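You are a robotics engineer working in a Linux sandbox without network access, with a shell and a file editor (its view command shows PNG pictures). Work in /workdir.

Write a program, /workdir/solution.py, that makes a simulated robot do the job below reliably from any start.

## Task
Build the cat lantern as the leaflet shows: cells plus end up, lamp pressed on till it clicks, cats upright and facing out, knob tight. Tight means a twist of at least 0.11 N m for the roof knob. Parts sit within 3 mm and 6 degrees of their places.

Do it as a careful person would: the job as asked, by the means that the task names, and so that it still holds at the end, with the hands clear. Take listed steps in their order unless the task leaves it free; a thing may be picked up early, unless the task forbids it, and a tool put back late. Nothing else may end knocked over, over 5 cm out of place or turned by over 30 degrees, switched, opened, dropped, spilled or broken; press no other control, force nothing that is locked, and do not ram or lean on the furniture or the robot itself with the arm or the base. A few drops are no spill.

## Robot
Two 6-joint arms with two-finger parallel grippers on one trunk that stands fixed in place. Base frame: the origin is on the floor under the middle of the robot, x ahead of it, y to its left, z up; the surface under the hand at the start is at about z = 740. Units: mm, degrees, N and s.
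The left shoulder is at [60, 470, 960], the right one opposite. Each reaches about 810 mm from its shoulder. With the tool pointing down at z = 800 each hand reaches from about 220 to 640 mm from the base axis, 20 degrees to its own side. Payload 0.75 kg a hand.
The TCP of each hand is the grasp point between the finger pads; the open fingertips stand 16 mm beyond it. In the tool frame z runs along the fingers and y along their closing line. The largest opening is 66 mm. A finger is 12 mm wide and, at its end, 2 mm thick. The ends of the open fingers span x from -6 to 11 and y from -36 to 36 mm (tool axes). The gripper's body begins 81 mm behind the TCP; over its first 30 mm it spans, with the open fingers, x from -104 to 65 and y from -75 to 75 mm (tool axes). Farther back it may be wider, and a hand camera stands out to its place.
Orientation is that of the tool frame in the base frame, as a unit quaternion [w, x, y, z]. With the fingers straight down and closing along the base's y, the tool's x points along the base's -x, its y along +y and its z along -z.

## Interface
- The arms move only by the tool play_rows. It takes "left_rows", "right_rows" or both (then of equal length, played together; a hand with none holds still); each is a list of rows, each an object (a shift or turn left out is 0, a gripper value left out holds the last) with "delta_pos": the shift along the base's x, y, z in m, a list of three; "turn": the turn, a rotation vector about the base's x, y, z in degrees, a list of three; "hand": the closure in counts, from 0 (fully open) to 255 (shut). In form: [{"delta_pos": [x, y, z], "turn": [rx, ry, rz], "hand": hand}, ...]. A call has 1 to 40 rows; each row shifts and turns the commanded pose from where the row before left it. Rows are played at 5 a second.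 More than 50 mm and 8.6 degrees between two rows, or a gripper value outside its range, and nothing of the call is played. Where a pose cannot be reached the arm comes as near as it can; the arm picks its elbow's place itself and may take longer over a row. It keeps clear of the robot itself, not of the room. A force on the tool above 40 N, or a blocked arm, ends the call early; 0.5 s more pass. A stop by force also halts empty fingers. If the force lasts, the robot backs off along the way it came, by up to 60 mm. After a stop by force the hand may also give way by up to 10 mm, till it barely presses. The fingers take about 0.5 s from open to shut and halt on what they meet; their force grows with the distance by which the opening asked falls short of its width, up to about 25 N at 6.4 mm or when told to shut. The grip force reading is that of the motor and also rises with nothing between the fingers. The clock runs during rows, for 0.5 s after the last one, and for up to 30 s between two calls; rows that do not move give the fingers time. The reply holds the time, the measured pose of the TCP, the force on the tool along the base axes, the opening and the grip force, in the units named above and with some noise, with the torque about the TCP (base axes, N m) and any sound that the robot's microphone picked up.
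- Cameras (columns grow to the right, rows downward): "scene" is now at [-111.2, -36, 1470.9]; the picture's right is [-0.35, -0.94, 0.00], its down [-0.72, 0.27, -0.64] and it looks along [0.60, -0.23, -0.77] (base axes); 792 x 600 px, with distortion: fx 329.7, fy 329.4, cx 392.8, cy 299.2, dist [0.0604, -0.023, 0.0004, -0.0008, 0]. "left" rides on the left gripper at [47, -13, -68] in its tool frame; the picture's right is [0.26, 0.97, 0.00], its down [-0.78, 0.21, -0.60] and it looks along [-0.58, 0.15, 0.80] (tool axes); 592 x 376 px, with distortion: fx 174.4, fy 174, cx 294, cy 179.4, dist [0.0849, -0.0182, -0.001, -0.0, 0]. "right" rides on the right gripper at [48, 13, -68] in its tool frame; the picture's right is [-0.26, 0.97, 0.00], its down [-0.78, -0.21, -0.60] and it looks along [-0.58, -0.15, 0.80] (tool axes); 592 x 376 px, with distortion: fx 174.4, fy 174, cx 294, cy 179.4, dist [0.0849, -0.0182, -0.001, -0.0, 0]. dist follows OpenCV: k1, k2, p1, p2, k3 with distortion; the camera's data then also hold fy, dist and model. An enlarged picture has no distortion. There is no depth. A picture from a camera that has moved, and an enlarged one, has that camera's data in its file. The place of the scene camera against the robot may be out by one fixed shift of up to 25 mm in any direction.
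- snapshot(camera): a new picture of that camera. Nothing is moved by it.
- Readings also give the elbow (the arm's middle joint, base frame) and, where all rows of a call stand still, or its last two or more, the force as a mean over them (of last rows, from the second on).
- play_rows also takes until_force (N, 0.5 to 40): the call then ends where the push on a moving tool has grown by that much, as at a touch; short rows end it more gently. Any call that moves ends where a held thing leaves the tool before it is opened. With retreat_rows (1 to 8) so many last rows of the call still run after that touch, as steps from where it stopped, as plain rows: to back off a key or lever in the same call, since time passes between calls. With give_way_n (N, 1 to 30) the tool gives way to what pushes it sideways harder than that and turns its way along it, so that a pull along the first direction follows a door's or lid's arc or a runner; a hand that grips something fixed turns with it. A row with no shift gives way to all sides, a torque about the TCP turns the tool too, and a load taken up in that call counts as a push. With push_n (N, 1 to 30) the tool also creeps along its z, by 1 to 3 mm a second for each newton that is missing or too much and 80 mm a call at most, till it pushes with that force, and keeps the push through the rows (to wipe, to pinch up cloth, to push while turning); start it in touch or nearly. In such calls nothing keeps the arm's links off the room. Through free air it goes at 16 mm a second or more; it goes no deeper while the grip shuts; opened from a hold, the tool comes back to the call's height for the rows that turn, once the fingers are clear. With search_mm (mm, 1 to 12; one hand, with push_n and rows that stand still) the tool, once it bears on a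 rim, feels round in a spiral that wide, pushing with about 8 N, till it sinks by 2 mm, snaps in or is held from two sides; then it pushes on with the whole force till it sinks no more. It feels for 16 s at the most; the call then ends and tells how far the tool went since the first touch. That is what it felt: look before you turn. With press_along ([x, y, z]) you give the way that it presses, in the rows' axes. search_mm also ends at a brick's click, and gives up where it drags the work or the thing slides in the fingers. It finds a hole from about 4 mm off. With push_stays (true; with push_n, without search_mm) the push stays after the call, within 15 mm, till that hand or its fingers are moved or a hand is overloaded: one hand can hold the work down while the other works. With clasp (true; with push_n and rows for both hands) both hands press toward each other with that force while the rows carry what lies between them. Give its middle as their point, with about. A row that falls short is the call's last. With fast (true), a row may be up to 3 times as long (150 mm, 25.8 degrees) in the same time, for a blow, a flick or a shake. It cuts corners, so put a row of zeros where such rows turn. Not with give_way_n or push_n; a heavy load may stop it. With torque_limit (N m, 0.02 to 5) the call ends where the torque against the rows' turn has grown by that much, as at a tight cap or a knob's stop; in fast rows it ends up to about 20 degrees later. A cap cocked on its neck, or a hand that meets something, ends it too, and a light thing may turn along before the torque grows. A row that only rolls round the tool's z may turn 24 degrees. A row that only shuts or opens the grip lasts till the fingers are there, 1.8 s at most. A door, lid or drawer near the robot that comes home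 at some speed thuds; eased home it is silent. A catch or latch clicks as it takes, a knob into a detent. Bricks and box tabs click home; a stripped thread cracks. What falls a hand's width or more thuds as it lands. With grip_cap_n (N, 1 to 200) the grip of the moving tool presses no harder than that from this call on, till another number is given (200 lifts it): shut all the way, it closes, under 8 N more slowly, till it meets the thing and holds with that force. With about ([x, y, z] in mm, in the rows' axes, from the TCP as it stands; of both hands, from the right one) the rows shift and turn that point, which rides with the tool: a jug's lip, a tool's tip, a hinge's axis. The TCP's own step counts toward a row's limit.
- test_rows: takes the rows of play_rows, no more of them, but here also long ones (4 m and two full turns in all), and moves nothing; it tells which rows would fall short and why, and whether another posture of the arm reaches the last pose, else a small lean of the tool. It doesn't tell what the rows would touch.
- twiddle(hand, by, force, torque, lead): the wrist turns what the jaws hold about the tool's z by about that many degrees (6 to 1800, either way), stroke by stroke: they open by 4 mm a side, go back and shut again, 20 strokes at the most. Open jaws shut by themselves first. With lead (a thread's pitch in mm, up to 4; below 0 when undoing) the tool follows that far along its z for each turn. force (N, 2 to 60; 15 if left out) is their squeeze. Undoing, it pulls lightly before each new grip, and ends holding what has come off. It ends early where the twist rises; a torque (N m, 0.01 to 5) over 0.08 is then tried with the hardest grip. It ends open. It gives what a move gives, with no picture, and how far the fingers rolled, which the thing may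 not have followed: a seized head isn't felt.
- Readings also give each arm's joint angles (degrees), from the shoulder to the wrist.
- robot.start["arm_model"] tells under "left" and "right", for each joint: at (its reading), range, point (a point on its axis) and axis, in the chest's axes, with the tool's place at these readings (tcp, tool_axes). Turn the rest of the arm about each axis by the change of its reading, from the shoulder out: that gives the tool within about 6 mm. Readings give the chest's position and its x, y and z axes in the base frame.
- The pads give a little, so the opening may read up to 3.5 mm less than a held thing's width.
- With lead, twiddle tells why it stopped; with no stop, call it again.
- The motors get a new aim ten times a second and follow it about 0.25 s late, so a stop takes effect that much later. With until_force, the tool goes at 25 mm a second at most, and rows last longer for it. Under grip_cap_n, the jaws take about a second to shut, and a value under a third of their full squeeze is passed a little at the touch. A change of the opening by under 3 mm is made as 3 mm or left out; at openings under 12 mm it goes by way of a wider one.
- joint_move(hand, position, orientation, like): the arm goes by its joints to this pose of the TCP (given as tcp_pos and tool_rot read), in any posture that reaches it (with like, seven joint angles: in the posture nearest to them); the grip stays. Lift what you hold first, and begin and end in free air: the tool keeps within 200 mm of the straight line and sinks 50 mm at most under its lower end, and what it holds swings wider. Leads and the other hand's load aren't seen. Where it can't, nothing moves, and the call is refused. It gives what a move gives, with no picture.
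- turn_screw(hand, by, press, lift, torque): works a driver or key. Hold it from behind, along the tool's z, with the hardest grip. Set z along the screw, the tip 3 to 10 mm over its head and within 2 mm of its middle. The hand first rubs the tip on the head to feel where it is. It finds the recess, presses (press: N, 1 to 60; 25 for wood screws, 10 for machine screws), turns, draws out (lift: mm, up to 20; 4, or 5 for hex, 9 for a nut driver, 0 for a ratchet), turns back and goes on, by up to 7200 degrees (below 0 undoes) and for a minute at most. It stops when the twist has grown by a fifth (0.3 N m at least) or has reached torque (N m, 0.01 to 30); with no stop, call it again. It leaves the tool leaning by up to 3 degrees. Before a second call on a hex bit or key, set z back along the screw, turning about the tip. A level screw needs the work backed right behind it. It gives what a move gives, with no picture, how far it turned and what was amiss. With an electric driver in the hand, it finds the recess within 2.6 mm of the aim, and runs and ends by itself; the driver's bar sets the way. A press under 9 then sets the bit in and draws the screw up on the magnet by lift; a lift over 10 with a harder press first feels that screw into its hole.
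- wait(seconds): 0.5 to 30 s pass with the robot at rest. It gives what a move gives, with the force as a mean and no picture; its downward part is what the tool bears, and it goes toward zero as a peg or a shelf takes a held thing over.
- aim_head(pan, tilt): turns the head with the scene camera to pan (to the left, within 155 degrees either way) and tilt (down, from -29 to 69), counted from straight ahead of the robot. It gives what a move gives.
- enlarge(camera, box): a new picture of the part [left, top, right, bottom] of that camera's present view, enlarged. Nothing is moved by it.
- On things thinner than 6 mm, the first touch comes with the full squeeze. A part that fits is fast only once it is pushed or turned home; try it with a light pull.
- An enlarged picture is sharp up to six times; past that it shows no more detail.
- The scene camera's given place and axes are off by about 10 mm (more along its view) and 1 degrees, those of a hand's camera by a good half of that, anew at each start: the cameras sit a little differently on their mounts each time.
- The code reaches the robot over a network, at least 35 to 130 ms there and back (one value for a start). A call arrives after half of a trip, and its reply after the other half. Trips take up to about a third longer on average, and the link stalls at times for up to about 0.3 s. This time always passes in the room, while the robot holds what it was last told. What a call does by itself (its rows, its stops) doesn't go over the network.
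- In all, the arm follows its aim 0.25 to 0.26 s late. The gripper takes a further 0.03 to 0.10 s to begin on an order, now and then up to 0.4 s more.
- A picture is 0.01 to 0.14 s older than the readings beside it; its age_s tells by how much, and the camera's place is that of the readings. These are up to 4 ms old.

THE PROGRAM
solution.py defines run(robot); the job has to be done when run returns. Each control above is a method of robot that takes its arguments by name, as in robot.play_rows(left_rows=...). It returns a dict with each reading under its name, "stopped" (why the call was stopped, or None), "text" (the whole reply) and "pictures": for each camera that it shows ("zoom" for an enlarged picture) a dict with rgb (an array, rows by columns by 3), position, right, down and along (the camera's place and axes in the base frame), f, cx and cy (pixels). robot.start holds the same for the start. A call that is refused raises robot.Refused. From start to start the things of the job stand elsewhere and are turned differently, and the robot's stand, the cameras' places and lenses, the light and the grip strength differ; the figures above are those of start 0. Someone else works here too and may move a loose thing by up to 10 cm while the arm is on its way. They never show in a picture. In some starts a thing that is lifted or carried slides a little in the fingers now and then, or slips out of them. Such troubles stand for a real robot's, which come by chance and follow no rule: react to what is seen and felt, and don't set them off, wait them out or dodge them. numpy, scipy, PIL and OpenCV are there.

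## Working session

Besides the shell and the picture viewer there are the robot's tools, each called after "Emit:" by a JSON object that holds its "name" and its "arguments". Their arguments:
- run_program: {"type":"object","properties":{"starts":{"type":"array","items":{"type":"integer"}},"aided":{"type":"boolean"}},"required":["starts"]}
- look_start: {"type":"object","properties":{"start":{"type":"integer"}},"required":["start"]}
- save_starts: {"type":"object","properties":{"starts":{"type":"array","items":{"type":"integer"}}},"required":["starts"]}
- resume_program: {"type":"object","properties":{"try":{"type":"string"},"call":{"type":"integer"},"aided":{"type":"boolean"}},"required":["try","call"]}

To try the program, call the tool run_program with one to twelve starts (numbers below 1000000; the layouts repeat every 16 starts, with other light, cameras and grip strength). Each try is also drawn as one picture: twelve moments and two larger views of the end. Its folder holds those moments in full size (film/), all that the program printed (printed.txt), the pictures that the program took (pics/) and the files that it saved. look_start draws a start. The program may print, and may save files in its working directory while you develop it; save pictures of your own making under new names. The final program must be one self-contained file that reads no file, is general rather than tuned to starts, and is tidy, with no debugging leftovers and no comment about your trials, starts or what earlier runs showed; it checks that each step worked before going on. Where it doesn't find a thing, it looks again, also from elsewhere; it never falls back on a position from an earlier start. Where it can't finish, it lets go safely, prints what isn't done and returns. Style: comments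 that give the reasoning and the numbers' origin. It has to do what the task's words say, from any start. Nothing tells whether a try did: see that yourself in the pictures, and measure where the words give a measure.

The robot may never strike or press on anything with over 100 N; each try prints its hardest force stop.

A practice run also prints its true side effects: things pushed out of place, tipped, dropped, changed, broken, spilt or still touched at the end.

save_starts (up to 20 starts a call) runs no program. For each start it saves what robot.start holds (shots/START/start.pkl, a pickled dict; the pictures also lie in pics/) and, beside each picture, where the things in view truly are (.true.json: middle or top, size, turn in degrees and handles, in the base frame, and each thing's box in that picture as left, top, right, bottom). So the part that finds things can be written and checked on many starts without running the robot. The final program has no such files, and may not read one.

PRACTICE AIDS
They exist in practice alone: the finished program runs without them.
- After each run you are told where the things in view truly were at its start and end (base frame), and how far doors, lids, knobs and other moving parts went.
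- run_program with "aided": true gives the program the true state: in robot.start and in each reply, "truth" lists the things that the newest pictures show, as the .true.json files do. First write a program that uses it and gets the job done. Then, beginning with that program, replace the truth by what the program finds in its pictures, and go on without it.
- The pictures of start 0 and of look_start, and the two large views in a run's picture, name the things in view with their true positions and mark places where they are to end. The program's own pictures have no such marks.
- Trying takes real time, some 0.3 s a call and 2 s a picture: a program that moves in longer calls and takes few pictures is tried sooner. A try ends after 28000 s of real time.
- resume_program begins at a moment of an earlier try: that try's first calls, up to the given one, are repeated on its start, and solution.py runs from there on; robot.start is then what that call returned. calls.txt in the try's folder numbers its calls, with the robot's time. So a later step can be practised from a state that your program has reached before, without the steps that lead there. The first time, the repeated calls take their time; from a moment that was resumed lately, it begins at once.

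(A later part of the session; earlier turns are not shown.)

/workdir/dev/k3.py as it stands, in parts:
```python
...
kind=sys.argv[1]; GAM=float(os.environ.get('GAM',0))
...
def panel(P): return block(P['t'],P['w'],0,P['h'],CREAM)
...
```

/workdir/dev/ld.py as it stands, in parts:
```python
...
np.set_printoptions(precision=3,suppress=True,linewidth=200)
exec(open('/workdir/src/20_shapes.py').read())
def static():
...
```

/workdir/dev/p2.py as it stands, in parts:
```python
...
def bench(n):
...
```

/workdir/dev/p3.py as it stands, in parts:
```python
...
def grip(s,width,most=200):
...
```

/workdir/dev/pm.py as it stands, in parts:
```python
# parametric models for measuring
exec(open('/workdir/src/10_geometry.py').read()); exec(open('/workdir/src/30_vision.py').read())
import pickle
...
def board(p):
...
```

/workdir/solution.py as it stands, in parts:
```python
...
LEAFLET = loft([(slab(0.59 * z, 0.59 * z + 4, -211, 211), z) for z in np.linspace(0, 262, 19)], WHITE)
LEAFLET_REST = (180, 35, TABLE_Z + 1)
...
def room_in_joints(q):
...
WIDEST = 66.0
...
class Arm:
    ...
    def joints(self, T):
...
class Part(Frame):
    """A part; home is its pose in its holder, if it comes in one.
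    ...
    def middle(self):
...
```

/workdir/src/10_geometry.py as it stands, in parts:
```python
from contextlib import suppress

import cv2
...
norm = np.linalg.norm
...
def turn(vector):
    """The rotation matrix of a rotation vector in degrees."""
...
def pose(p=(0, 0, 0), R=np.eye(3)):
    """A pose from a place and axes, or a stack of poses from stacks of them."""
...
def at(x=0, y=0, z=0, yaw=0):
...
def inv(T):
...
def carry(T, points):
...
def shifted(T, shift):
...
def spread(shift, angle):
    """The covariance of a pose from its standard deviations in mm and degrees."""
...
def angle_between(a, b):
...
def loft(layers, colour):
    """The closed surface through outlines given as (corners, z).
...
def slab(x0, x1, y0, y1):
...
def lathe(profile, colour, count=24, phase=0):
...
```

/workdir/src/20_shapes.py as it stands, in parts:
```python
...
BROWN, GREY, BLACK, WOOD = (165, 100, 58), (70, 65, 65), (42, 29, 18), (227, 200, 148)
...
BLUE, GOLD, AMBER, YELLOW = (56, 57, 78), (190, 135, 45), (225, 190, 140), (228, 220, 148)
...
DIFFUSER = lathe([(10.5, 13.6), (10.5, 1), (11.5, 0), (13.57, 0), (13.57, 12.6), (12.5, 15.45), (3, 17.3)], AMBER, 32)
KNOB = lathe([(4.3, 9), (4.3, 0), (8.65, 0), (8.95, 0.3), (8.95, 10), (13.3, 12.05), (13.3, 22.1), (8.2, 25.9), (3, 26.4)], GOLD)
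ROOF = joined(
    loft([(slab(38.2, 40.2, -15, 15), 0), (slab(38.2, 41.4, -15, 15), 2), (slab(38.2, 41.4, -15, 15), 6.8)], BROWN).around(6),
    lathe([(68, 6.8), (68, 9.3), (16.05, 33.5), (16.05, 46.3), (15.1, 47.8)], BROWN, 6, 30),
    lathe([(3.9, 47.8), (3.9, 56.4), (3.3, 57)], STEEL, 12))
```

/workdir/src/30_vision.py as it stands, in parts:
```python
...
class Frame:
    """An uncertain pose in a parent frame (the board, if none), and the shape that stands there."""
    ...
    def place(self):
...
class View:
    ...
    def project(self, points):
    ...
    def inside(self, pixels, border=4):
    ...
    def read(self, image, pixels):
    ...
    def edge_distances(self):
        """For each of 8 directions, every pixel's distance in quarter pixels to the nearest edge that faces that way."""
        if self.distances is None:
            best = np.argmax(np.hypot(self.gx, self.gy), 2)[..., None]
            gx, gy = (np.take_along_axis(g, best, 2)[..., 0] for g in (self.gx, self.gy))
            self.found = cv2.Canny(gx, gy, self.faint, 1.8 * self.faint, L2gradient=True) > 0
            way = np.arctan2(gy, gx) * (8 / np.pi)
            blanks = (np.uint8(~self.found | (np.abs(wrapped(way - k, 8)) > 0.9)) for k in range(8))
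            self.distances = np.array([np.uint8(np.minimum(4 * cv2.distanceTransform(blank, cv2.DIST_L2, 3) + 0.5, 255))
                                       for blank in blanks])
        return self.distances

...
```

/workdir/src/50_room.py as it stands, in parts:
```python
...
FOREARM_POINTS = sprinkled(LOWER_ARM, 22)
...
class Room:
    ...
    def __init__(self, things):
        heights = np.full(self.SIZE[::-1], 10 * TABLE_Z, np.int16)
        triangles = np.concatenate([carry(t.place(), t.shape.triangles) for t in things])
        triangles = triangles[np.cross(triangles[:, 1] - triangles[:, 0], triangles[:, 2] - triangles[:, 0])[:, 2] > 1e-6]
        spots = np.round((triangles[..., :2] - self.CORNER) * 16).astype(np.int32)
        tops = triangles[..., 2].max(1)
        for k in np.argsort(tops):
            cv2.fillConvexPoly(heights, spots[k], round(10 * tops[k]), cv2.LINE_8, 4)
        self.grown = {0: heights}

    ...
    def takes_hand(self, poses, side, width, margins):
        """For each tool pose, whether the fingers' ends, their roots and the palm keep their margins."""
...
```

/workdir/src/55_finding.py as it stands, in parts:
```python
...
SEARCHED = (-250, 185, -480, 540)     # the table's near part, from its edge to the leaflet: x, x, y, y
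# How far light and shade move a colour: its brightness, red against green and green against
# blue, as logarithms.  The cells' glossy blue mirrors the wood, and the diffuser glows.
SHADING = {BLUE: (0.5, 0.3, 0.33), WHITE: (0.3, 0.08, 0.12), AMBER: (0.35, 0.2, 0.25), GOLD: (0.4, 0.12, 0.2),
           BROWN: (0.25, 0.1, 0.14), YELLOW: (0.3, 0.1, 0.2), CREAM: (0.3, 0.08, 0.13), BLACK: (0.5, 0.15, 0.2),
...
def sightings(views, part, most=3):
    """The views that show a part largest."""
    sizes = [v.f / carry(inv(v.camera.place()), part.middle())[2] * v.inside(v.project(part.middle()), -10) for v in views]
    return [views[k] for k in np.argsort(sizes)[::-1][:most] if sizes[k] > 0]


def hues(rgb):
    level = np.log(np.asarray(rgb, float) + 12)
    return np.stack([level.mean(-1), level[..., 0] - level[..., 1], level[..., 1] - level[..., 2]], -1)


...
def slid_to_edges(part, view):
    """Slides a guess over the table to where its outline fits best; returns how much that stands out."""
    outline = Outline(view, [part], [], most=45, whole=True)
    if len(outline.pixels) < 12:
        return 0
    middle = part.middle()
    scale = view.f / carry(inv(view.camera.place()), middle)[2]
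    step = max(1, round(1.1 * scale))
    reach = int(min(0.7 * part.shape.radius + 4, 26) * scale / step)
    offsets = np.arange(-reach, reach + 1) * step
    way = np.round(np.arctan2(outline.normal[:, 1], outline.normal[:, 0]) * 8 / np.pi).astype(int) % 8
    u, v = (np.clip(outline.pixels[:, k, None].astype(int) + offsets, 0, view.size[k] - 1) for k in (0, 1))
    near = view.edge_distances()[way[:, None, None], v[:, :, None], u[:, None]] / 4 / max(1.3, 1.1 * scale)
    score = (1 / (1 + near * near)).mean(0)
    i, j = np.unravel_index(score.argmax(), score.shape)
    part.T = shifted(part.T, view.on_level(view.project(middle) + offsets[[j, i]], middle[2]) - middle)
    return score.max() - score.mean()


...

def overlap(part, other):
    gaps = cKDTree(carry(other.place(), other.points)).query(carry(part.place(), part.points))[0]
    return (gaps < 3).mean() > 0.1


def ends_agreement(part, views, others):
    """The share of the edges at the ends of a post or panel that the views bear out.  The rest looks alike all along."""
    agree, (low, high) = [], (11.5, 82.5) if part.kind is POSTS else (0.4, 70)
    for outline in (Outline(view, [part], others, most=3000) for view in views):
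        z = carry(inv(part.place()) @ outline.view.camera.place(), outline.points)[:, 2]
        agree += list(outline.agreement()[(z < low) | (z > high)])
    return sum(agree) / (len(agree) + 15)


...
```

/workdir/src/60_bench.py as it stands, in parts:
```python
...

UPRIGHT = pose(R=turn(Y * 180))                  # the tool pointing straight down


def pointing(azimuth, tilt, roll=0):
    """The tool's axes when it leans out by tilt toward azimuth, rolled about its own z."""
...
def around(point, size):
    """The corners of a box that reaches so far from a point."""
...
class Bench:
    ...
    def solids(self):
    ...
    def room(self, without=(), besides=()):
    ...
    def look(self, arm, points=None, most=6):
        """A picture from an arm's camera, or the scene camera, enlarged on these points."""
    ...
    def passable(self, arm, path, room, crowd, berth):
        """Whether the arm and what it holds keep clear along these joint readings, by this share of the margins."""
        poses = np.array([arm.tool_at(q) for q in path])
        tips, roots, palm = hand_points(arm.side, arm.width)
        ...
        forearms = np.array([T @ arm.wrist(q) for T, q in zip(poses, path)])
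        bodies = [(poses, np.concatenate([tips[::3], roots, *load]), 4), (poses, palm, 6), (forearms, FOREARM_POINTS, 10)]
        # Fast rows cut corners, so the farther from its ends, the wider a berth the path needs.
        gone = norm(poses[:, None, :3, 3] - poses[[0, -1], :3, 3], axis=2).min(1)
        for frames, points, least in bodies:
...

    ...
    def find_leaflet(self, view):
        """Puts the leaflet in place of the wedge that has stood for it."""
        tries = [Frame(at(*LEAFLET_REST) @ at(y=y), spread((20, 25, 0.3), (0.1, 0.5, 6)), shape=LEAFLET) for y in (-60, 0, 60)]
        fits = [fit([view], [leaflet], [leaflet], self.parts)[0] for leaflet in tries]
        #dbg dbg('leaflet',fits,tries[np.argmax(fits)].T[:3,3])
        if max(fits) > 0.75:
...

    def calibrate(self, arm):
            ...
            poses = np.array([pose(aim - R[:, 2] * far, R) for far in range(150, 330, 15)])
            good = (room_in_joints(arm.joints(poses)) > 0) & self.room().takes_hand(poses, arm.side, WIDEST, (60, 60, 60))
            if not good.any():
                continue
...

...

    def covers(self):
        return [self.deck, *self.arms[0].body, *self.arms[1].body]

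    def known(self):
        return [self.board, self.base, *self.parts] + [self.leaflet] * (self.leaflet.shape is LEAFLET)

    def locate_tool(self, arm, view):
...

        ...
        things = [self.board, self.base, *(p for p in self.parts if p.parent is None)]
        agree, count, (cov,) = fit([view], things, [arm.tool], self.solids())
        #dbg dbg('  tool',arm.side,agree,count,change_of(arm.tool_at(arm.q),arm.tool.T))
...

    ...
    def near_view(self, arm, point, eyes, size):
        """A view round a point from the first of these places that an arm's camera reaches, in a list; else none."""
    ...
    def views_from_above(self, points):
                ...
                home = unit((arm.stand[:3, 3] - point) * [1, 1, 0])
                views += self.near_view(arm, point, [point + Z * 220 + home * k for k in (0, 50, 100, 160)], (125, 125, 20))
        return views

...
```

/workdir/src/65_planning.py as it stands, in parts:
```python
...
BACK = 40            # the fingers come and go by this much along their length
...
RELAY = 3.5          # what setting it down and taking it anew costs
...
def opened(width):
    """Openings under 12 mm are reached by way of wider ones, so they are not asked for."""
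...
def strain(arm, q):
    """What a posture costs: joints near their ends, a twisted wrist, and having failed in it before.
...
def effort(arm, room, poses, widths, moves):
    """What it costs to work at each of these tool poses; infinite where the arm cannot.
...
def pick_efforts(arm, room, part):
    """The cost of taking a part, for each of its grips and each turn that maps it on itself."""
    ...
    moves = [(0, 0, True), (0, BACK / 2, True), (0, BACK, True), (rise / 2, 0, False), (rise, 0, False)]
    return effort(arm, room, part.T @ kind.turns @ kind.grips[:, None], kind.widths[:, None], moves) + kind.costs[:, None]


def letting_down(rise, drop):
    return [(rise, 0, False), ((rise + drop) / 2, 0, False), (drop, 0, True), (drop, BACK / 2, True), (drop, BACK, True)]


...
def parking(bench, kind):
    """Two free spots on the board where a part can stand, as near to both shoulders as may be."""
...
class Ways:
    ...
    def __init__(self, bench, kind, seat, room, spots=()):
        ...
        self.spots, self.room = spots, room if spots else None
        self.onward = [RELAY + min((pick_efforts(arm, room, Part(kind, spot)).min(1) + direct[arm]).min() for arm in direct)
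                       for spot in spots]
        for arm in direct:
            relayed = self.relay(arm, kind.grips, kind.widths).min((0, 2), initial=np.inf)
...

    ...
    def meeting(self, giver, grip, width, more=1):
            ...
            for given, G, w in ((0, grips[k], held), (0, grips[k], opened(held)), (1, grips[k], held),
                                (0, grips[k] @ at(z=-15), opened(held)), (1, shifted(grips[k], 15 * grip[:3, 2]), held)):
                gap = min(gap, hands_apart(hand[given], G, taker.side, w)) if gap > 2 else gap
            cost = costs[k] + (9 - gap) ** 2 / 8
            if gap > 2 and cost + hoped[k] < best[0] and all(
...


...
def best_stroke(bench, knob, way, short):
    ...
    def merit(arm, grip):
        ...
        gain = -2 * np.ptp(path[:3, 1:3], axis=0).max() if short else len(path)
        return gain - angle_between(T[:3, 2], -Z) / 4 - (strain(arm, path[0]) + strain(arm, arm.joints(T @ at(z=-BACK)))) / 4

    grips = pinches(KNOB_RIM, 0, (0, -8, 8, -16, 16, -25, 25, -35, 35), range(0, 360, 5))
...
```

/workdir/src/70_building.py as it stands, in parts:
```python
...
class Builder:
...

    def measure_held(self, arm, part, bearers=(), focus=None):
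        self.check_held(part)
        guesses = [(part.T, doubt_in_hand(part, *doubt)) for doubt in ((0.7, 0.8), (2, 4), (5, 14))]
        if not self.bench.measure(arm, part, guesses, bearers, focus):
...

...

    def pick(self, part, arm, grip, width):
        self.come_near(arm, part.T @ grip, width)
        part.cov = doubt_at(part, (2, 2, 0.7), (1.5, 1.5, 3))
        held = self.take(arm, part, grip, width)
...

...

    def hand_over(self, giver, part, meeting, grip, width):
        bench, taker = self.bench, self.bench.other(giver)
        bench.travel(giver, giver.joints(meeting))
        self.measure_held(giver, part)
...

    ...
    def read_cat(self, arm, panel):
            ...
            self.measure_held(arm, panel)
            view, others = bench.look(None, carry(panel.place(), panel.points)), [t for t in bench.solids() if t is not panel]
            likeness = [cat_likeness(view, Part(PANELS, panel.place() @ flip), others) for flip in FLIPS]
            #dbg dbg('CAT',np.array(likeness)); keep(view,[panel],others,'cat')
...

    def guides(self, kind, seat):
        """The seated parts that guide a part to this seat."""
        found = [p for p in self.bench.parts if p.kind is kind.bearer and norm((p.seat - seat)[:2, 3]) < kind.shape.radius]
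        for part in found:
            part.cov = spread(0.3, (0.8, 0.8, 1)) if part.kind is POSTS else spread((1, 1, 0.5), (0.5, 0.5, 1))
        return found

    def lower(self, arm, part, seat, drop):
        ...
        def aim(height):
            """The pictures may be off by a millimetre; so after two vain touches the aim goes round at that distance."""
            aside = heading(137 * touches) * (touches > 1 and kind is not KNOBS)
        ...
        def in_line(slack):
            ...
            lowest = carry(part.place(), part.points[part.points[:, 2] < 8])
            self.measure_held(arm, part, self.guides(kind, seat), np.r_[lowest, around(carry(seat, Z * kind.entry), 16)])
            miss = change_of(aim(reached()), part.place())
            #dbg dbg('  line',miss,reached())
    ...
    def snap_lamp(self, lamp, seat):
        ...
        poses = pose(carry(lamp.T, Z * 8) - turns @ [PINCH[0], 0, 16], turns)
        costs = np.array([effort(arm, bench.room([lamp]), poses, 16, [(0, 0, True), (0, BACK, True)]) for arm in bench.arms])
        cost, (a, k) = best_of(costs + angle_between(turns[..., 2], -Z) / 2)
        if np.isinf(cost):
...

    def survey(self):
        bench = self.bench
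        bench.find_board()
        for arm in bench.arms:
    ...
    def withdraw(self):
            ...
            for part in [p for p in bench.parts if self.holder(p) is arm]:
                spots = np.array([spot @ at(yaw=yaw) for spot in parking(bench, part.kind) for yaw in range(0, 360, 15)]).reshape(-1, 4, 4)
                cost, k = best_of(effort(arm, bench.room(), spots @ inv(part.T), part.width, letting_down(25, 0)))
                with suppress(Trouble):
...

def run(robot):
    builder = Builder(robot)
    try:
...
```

```bash
cd /workdir && grep -n UPRIGHT -r src dev/*.py | head -5; python - <<'EOF'
def sub(f,a,b):
    f='src/'+f; s=open(f).read(); assert s.count(a)==1,(f,a,s.count(a)); open(f,'w').write(s.replace(a,b))
sub('10_geometry.py','from contextlib import suppress\n','''"""Builds the cat lantern: cells, lamp, diffuser, posts, panels, top frame, roof and knob, in the leaflet's order.

The fits leave under a millimetre of play, and the arms are read several millimetres off.  So the
program holds a model of every part, lays its edges over enlarged pictures, and works in the
frame of the board that bears the kit:

1. The scene camera finds the board, and each arm is calibrated against it with its own camera.
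2. The loose parts are searched for; the others stand in holders on the board.
3. For each part a grip is chosen that serves where it lies and where it belongs, if need be with
   a pass to the other hand or a stop on the board.
4. The part is measured before it is gripped, in the hand, on its way into the seat and after it
   is let go.  If a check fails, the step is tried again; a part that is lost is sought anew.
5. The lamp is pressed till its click is heard, and the knob is turned till its twist is felt.
"""

from contextlib import suppress
''')
sub('20_shapes.py','''KNOB = lathe([(4.3, 9), (4.3, 0), (8.65, 0), (8.95, 0.3), (8.95, 10), (13.3, 12.05), (13.3, 22.1), (8.2, 25.9), (3, 26.4)], GOLD)
''','''KNOB = lathe([(4.3, 9), (4.3, 0), (8.65, 0), (8.95, 0.3), (8.95, 10), (13.3, 12.05), (13.3, 22.1), (8.2, 25.9),
              (3, 26.4)], GOLD)
''')
sub('20_shapes.py','''    loft([(slab(38.2, 40.2, -15, 15), 0), (slab(38.2, 41.4, -15, 15), 2), (slab(38.2, 41.4, -15, 15), 6.8)], BROWN).around(6),
''','''    loft([(slab(38.2, x, -15, 15), z) for x, z in ((40.2, 0), (41.4, 2), (41.4, 6.8))], BROWN).around(6),
''')
sub('30_vision.py','''"""For each of 8 directions, every pixel's distance in quarter pixels to the nearest edge that faces that way."""''',
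 '''"""For each of 8 directions, every pixel's distance (in quarters) to the nearest edge that faces that way."""''')
sub('35_plan_view.py','agree, count, (cov,) = fit','agree, _, (cov,) = fit')
sub('50_room.py','''        triangles = triangles[np.cross(triangles[:, 1] - triangles[:, 0], triangles[:, 2] - triangles[:, 0])[:, 2] > 1e-6]
''','''        normals = np.cross(triangles[:, 1] - triangles[:, 0], triangles[:, 2] - triangles[:, 0])
        triangles = triangles[normals[:, 2] > 1e-6]
''')
sub('55_finding.py','''    sizes = [v.f / carry(inv(v.camera.place()), part.middle())[2] * v.inside(v.project(part.middle()), -10) for v in views]
''','''    middle = part.middle()
    sizes = [v.f / carry(inv(v.camera.place()), middle)[2] * v.inside(v.project(middle), -10) for v in views]
''')
sub('55_finding.py','''"""The share of the edges at the ends of a post or panel that the views bear out.  The rest looks alike all along."""''',
 '''"""The share of the edges at the ends of a post or panel that the views bear out; the rest is all alike."""''')
sub('55_finding.py','''def hues(rgb):
''','''def hues(rgb):
    """A colour's brightness, red against green and green against blue, as logarithms."""
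''')
sub('55_finding.py','''# How far light and shade move a colour: its brightness, red against green and green against
# blue, as logarithms.  The cells' glossy blue mirrors the wood, and the diffuser glows.
''','''# How far light and shade move the hues of a colour.  The cells' glossy blue mirrors the wood, and
# the diffuser glows.
''')
sub('55_finding.py','''def overlap(part, other):
''','''def overlap(part, other):
    """Whether two parts take up the same room."""
''')
sub('60_bench.py','''UPRIGHT = pose(R=turn(Y * 180))                  # the tool pointing straight down


''','')
sub('60_bench.py','''        bodies = [(poses, np.concatenate([tips[::3], roots, *load]), 4), (poses, palm, 6), (forearms, FOREARM_POINTS, 10)]
''','''        bodies = [(poses, np.concatenate([tips[::3], roots, *load]), 4), (poses, palm, 6),
                  (forearms, FOREARM_POINTS, 10)]
''')
sub('60_bench.py','''        tries = [Frame(at(*LEAFLET_REST) @ at(y=y), spread((20, 25, 0.3), (0.1, 0.5, 6)), shape=LEAFLET) for y in (-60, 0, 60)]
''','''        tries = [Frame(at(*LEAFLET_REST) @ at(y=y), spread((20, 25, 0.3), (0.1, 0.5, 6)), shape=LEAFLET)
                 for y in (-60, 0, 60)]
''')
sub('60_bench.py','''            good = (room_in_joints(arm.joints(poses)) > 0) & self.room().takes_hand(poses, arm.side, WIDEST, (60, 60, 60))
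''','''            good = self.room().takes_hand(poses, arm.side, WIDEST, (60, 60, 60))
            good &= room_in_joints(arm.joints(poses)) > 0
''')
sub('60_bench.py','''                views += self.near_view(arm, point, [point + Z * 220 + home * k for k in (0, 50, 100, 160)], (125, 125, 20))
''','''                eyes = [point + Z * 220 + home * k for k in (0, 50, 100, 160)]
                views += self.near_view(arm, point, eyes, (125, 125, 20))
''')
sub('60_bench.py','''    def covers(self):
''','''    def covers(self):
        """The robot's own parts, which may hide things."""
''')
sub('60_bench.py','''    def known(self):
''','''    def known(self):
        """The things whose edges should show in a picture."""
''')
sub('65_planning.py','''    return effort(arm, room, part.T @ kind.turns @ kind.grips[:, None], kind.widths[:, None], moves) + kind.costs[:, None]
''','''    poses = part.T @ kind.turns @ kind.grips[:, None]
    return effort(arm, room, poses, kind.widths[:, None], moves) + kind.costs[:, None]
''')
sub('65_planning.py','''    return [(rise, 0, False), ((rise + drop) / 2, 0, False), (drop, 0, True), (drop, BACK / 2, True), (drop, BACK, True)]
''','''    """The moves that bring a part down from the height rise, let it go at the height drop and back away."""
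    return [(rise, 0, False), ((rise + drop) / 2, 0, False), *((drop, back, True) for back in (0, BACK / 2, BACK))]
''')
sub('65_planning.py','''        self.onward = [RELAY + min((pick_efforts(arm, room, Part(kind, spot)).min(1) + direct[arm]).min() for arm in direct)
                       for spot in spots]
''','''        self.onward = [RELAY + min((pick_efforts(arm, room, Part(kind, spot)).min(1) + direct[arm]).min()
                                   for arm in direct) for spot in spots]
''')
sub('65_planning.py','''                                (0, grips[k] @ at(z=-15), opened(held)), (1, shifted(grips[k], 15 * grip[:3, 2]), held)):
''','''                                (0, grips[k] @ at(z=-15), opened(held)),
                                (1, shifted(grips[k], 15 * grip[:3, 2]), held)):
''')
sub('65_planning.py','''        return gain - angle_between(T[:3, 2], -Z) / 4 - (strain(arm, path[0]) + strain(arm, arm.joints(T @ at(z=-BACK)))) / 4
''','''        cost = angle_between(T[:3, 2], -Z) + strain(arm, path[0]) + strain(arm, arm.joints(T @ at(z=-BACK)))
        return gain - cost / 4
''')
B='70_building.py'
sub(B,'''            view, others = bench.look(None, carry(panel.place(), panel.points)), [t for t in bench.solids() if t is not panel]
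''','''            view = bench.look(None, carry(panel.place(), panel.points))
            others = [thing for thing in bench.solids() if thing is not panel]
''')
sub(B,'''        found = [p for p in self.bench.parts if p.kind is kind.bearer and norm((p.seat - seat)[:2, 3]) < kind.shape.radius]
''','''        found = [p for p in self.bench.parts
                 if p.kind is kind.bearer and norm((p.seat - seat)[:2, 3]) < kind.shape.radius]
''')
sub(B,'''"""The pictures may be off by a millimetre; so after two vain touches the aim goes round at that distance."""''',
 '''"""The pictures may be a millimetre off; so after two vain touches the aim goes round at that distance."""''')
sub(B,'''            self.measure_held(arm, part, self.guides(kind, seat), np.r_[lowest, around(carry(seat, Z * kind.entry), 16)])
''','''            focus = np.r_[lowest, around(carry(seat, Z * kind.entry), 16)]
            self.measure_held(arm, part, self.guides(kind, seat), focus)
''')
sub(B,'''        costs = np.array([effort(arm, bench.room([lamp]), poses, 16, [(0, 0, True), (0, BACK, True)]) for arm in bench.arms])
''','''        moves = [(0, 0, True), (0, BACK, True)]
        costs = np.array([effort(arm, bench.room([lamp]), poses, 16, moves) for arm in bench.arms])
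''')
sub(B,'''                spots = np.array([spot @ at(yaw=yaw) for spot in parking(bench, part.kind) for yaw in range(0, 360, 15)]).reshape(-1, 4, 4)
''','''                spots = [spot @ at(yaw=yaw) for spot in parking(bench, part.kind) for yaw in range(0, 360, 15)]
                spots = np.reshape(spots, (-1, 4, 4))
''')
sub(B,'''    def measure_held(self, arm, part, bearers=(), focus=None):
''','''    def measure_held(self, arm, part, bearers=(), focus=None):
        """Measures a part in the hand: first as if it had stayed put, then as if it had slid."""
''')
sub(B,'''    def pick(self, part, arm, grip, width):
''','''    def pick(self, part, arm, grip, width):
        """Takes a part and lifts it clear of its neighbours."""
''')
sub(B,'''    def hand_over(self, giver, part, meeting, grip, width):
''','''    def hand_over(self, giver, part, meeting, grip, width):
        """Passes a part to the other hand.  The giver opens only once the taker has hold of it."""
''')
sub(B,'''    def survey(self):
''','''    def survey(self):
        """Finds the board, calibrates both arms against it, and finds the parts that have no fixed place."""
''')
sub(B,'''def run(robot):
''','''def run(robot):
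''')
EOF
python build.py; awk 'length>120{print FNR": "length": "$0}' solution.py; cd dev; timeout 400 python p3.py 2 | tail -3
```

```text
src/60_bench.py:7:UPRIGHT = pose(R=turn(Y * 180))                  # the tool pointing straight down
2451 lines
2 57s {'pass': 4, 'strokes': [(32, 15), (120, 25), (120, 25)], 'wring': (16, array([41., 37., 60.,  3., 67., -9.]), array([ 1.2, -0.1,  0.2, -4. , -0.2, 14.3]))} sim 925 []
```

```bash
cd /workdir && cp -r src old/src_023 && python build.py dev && df -h . | tail -1
```

```text
2564 lines
/dev/vda        252G   14G   68G  17% /
```

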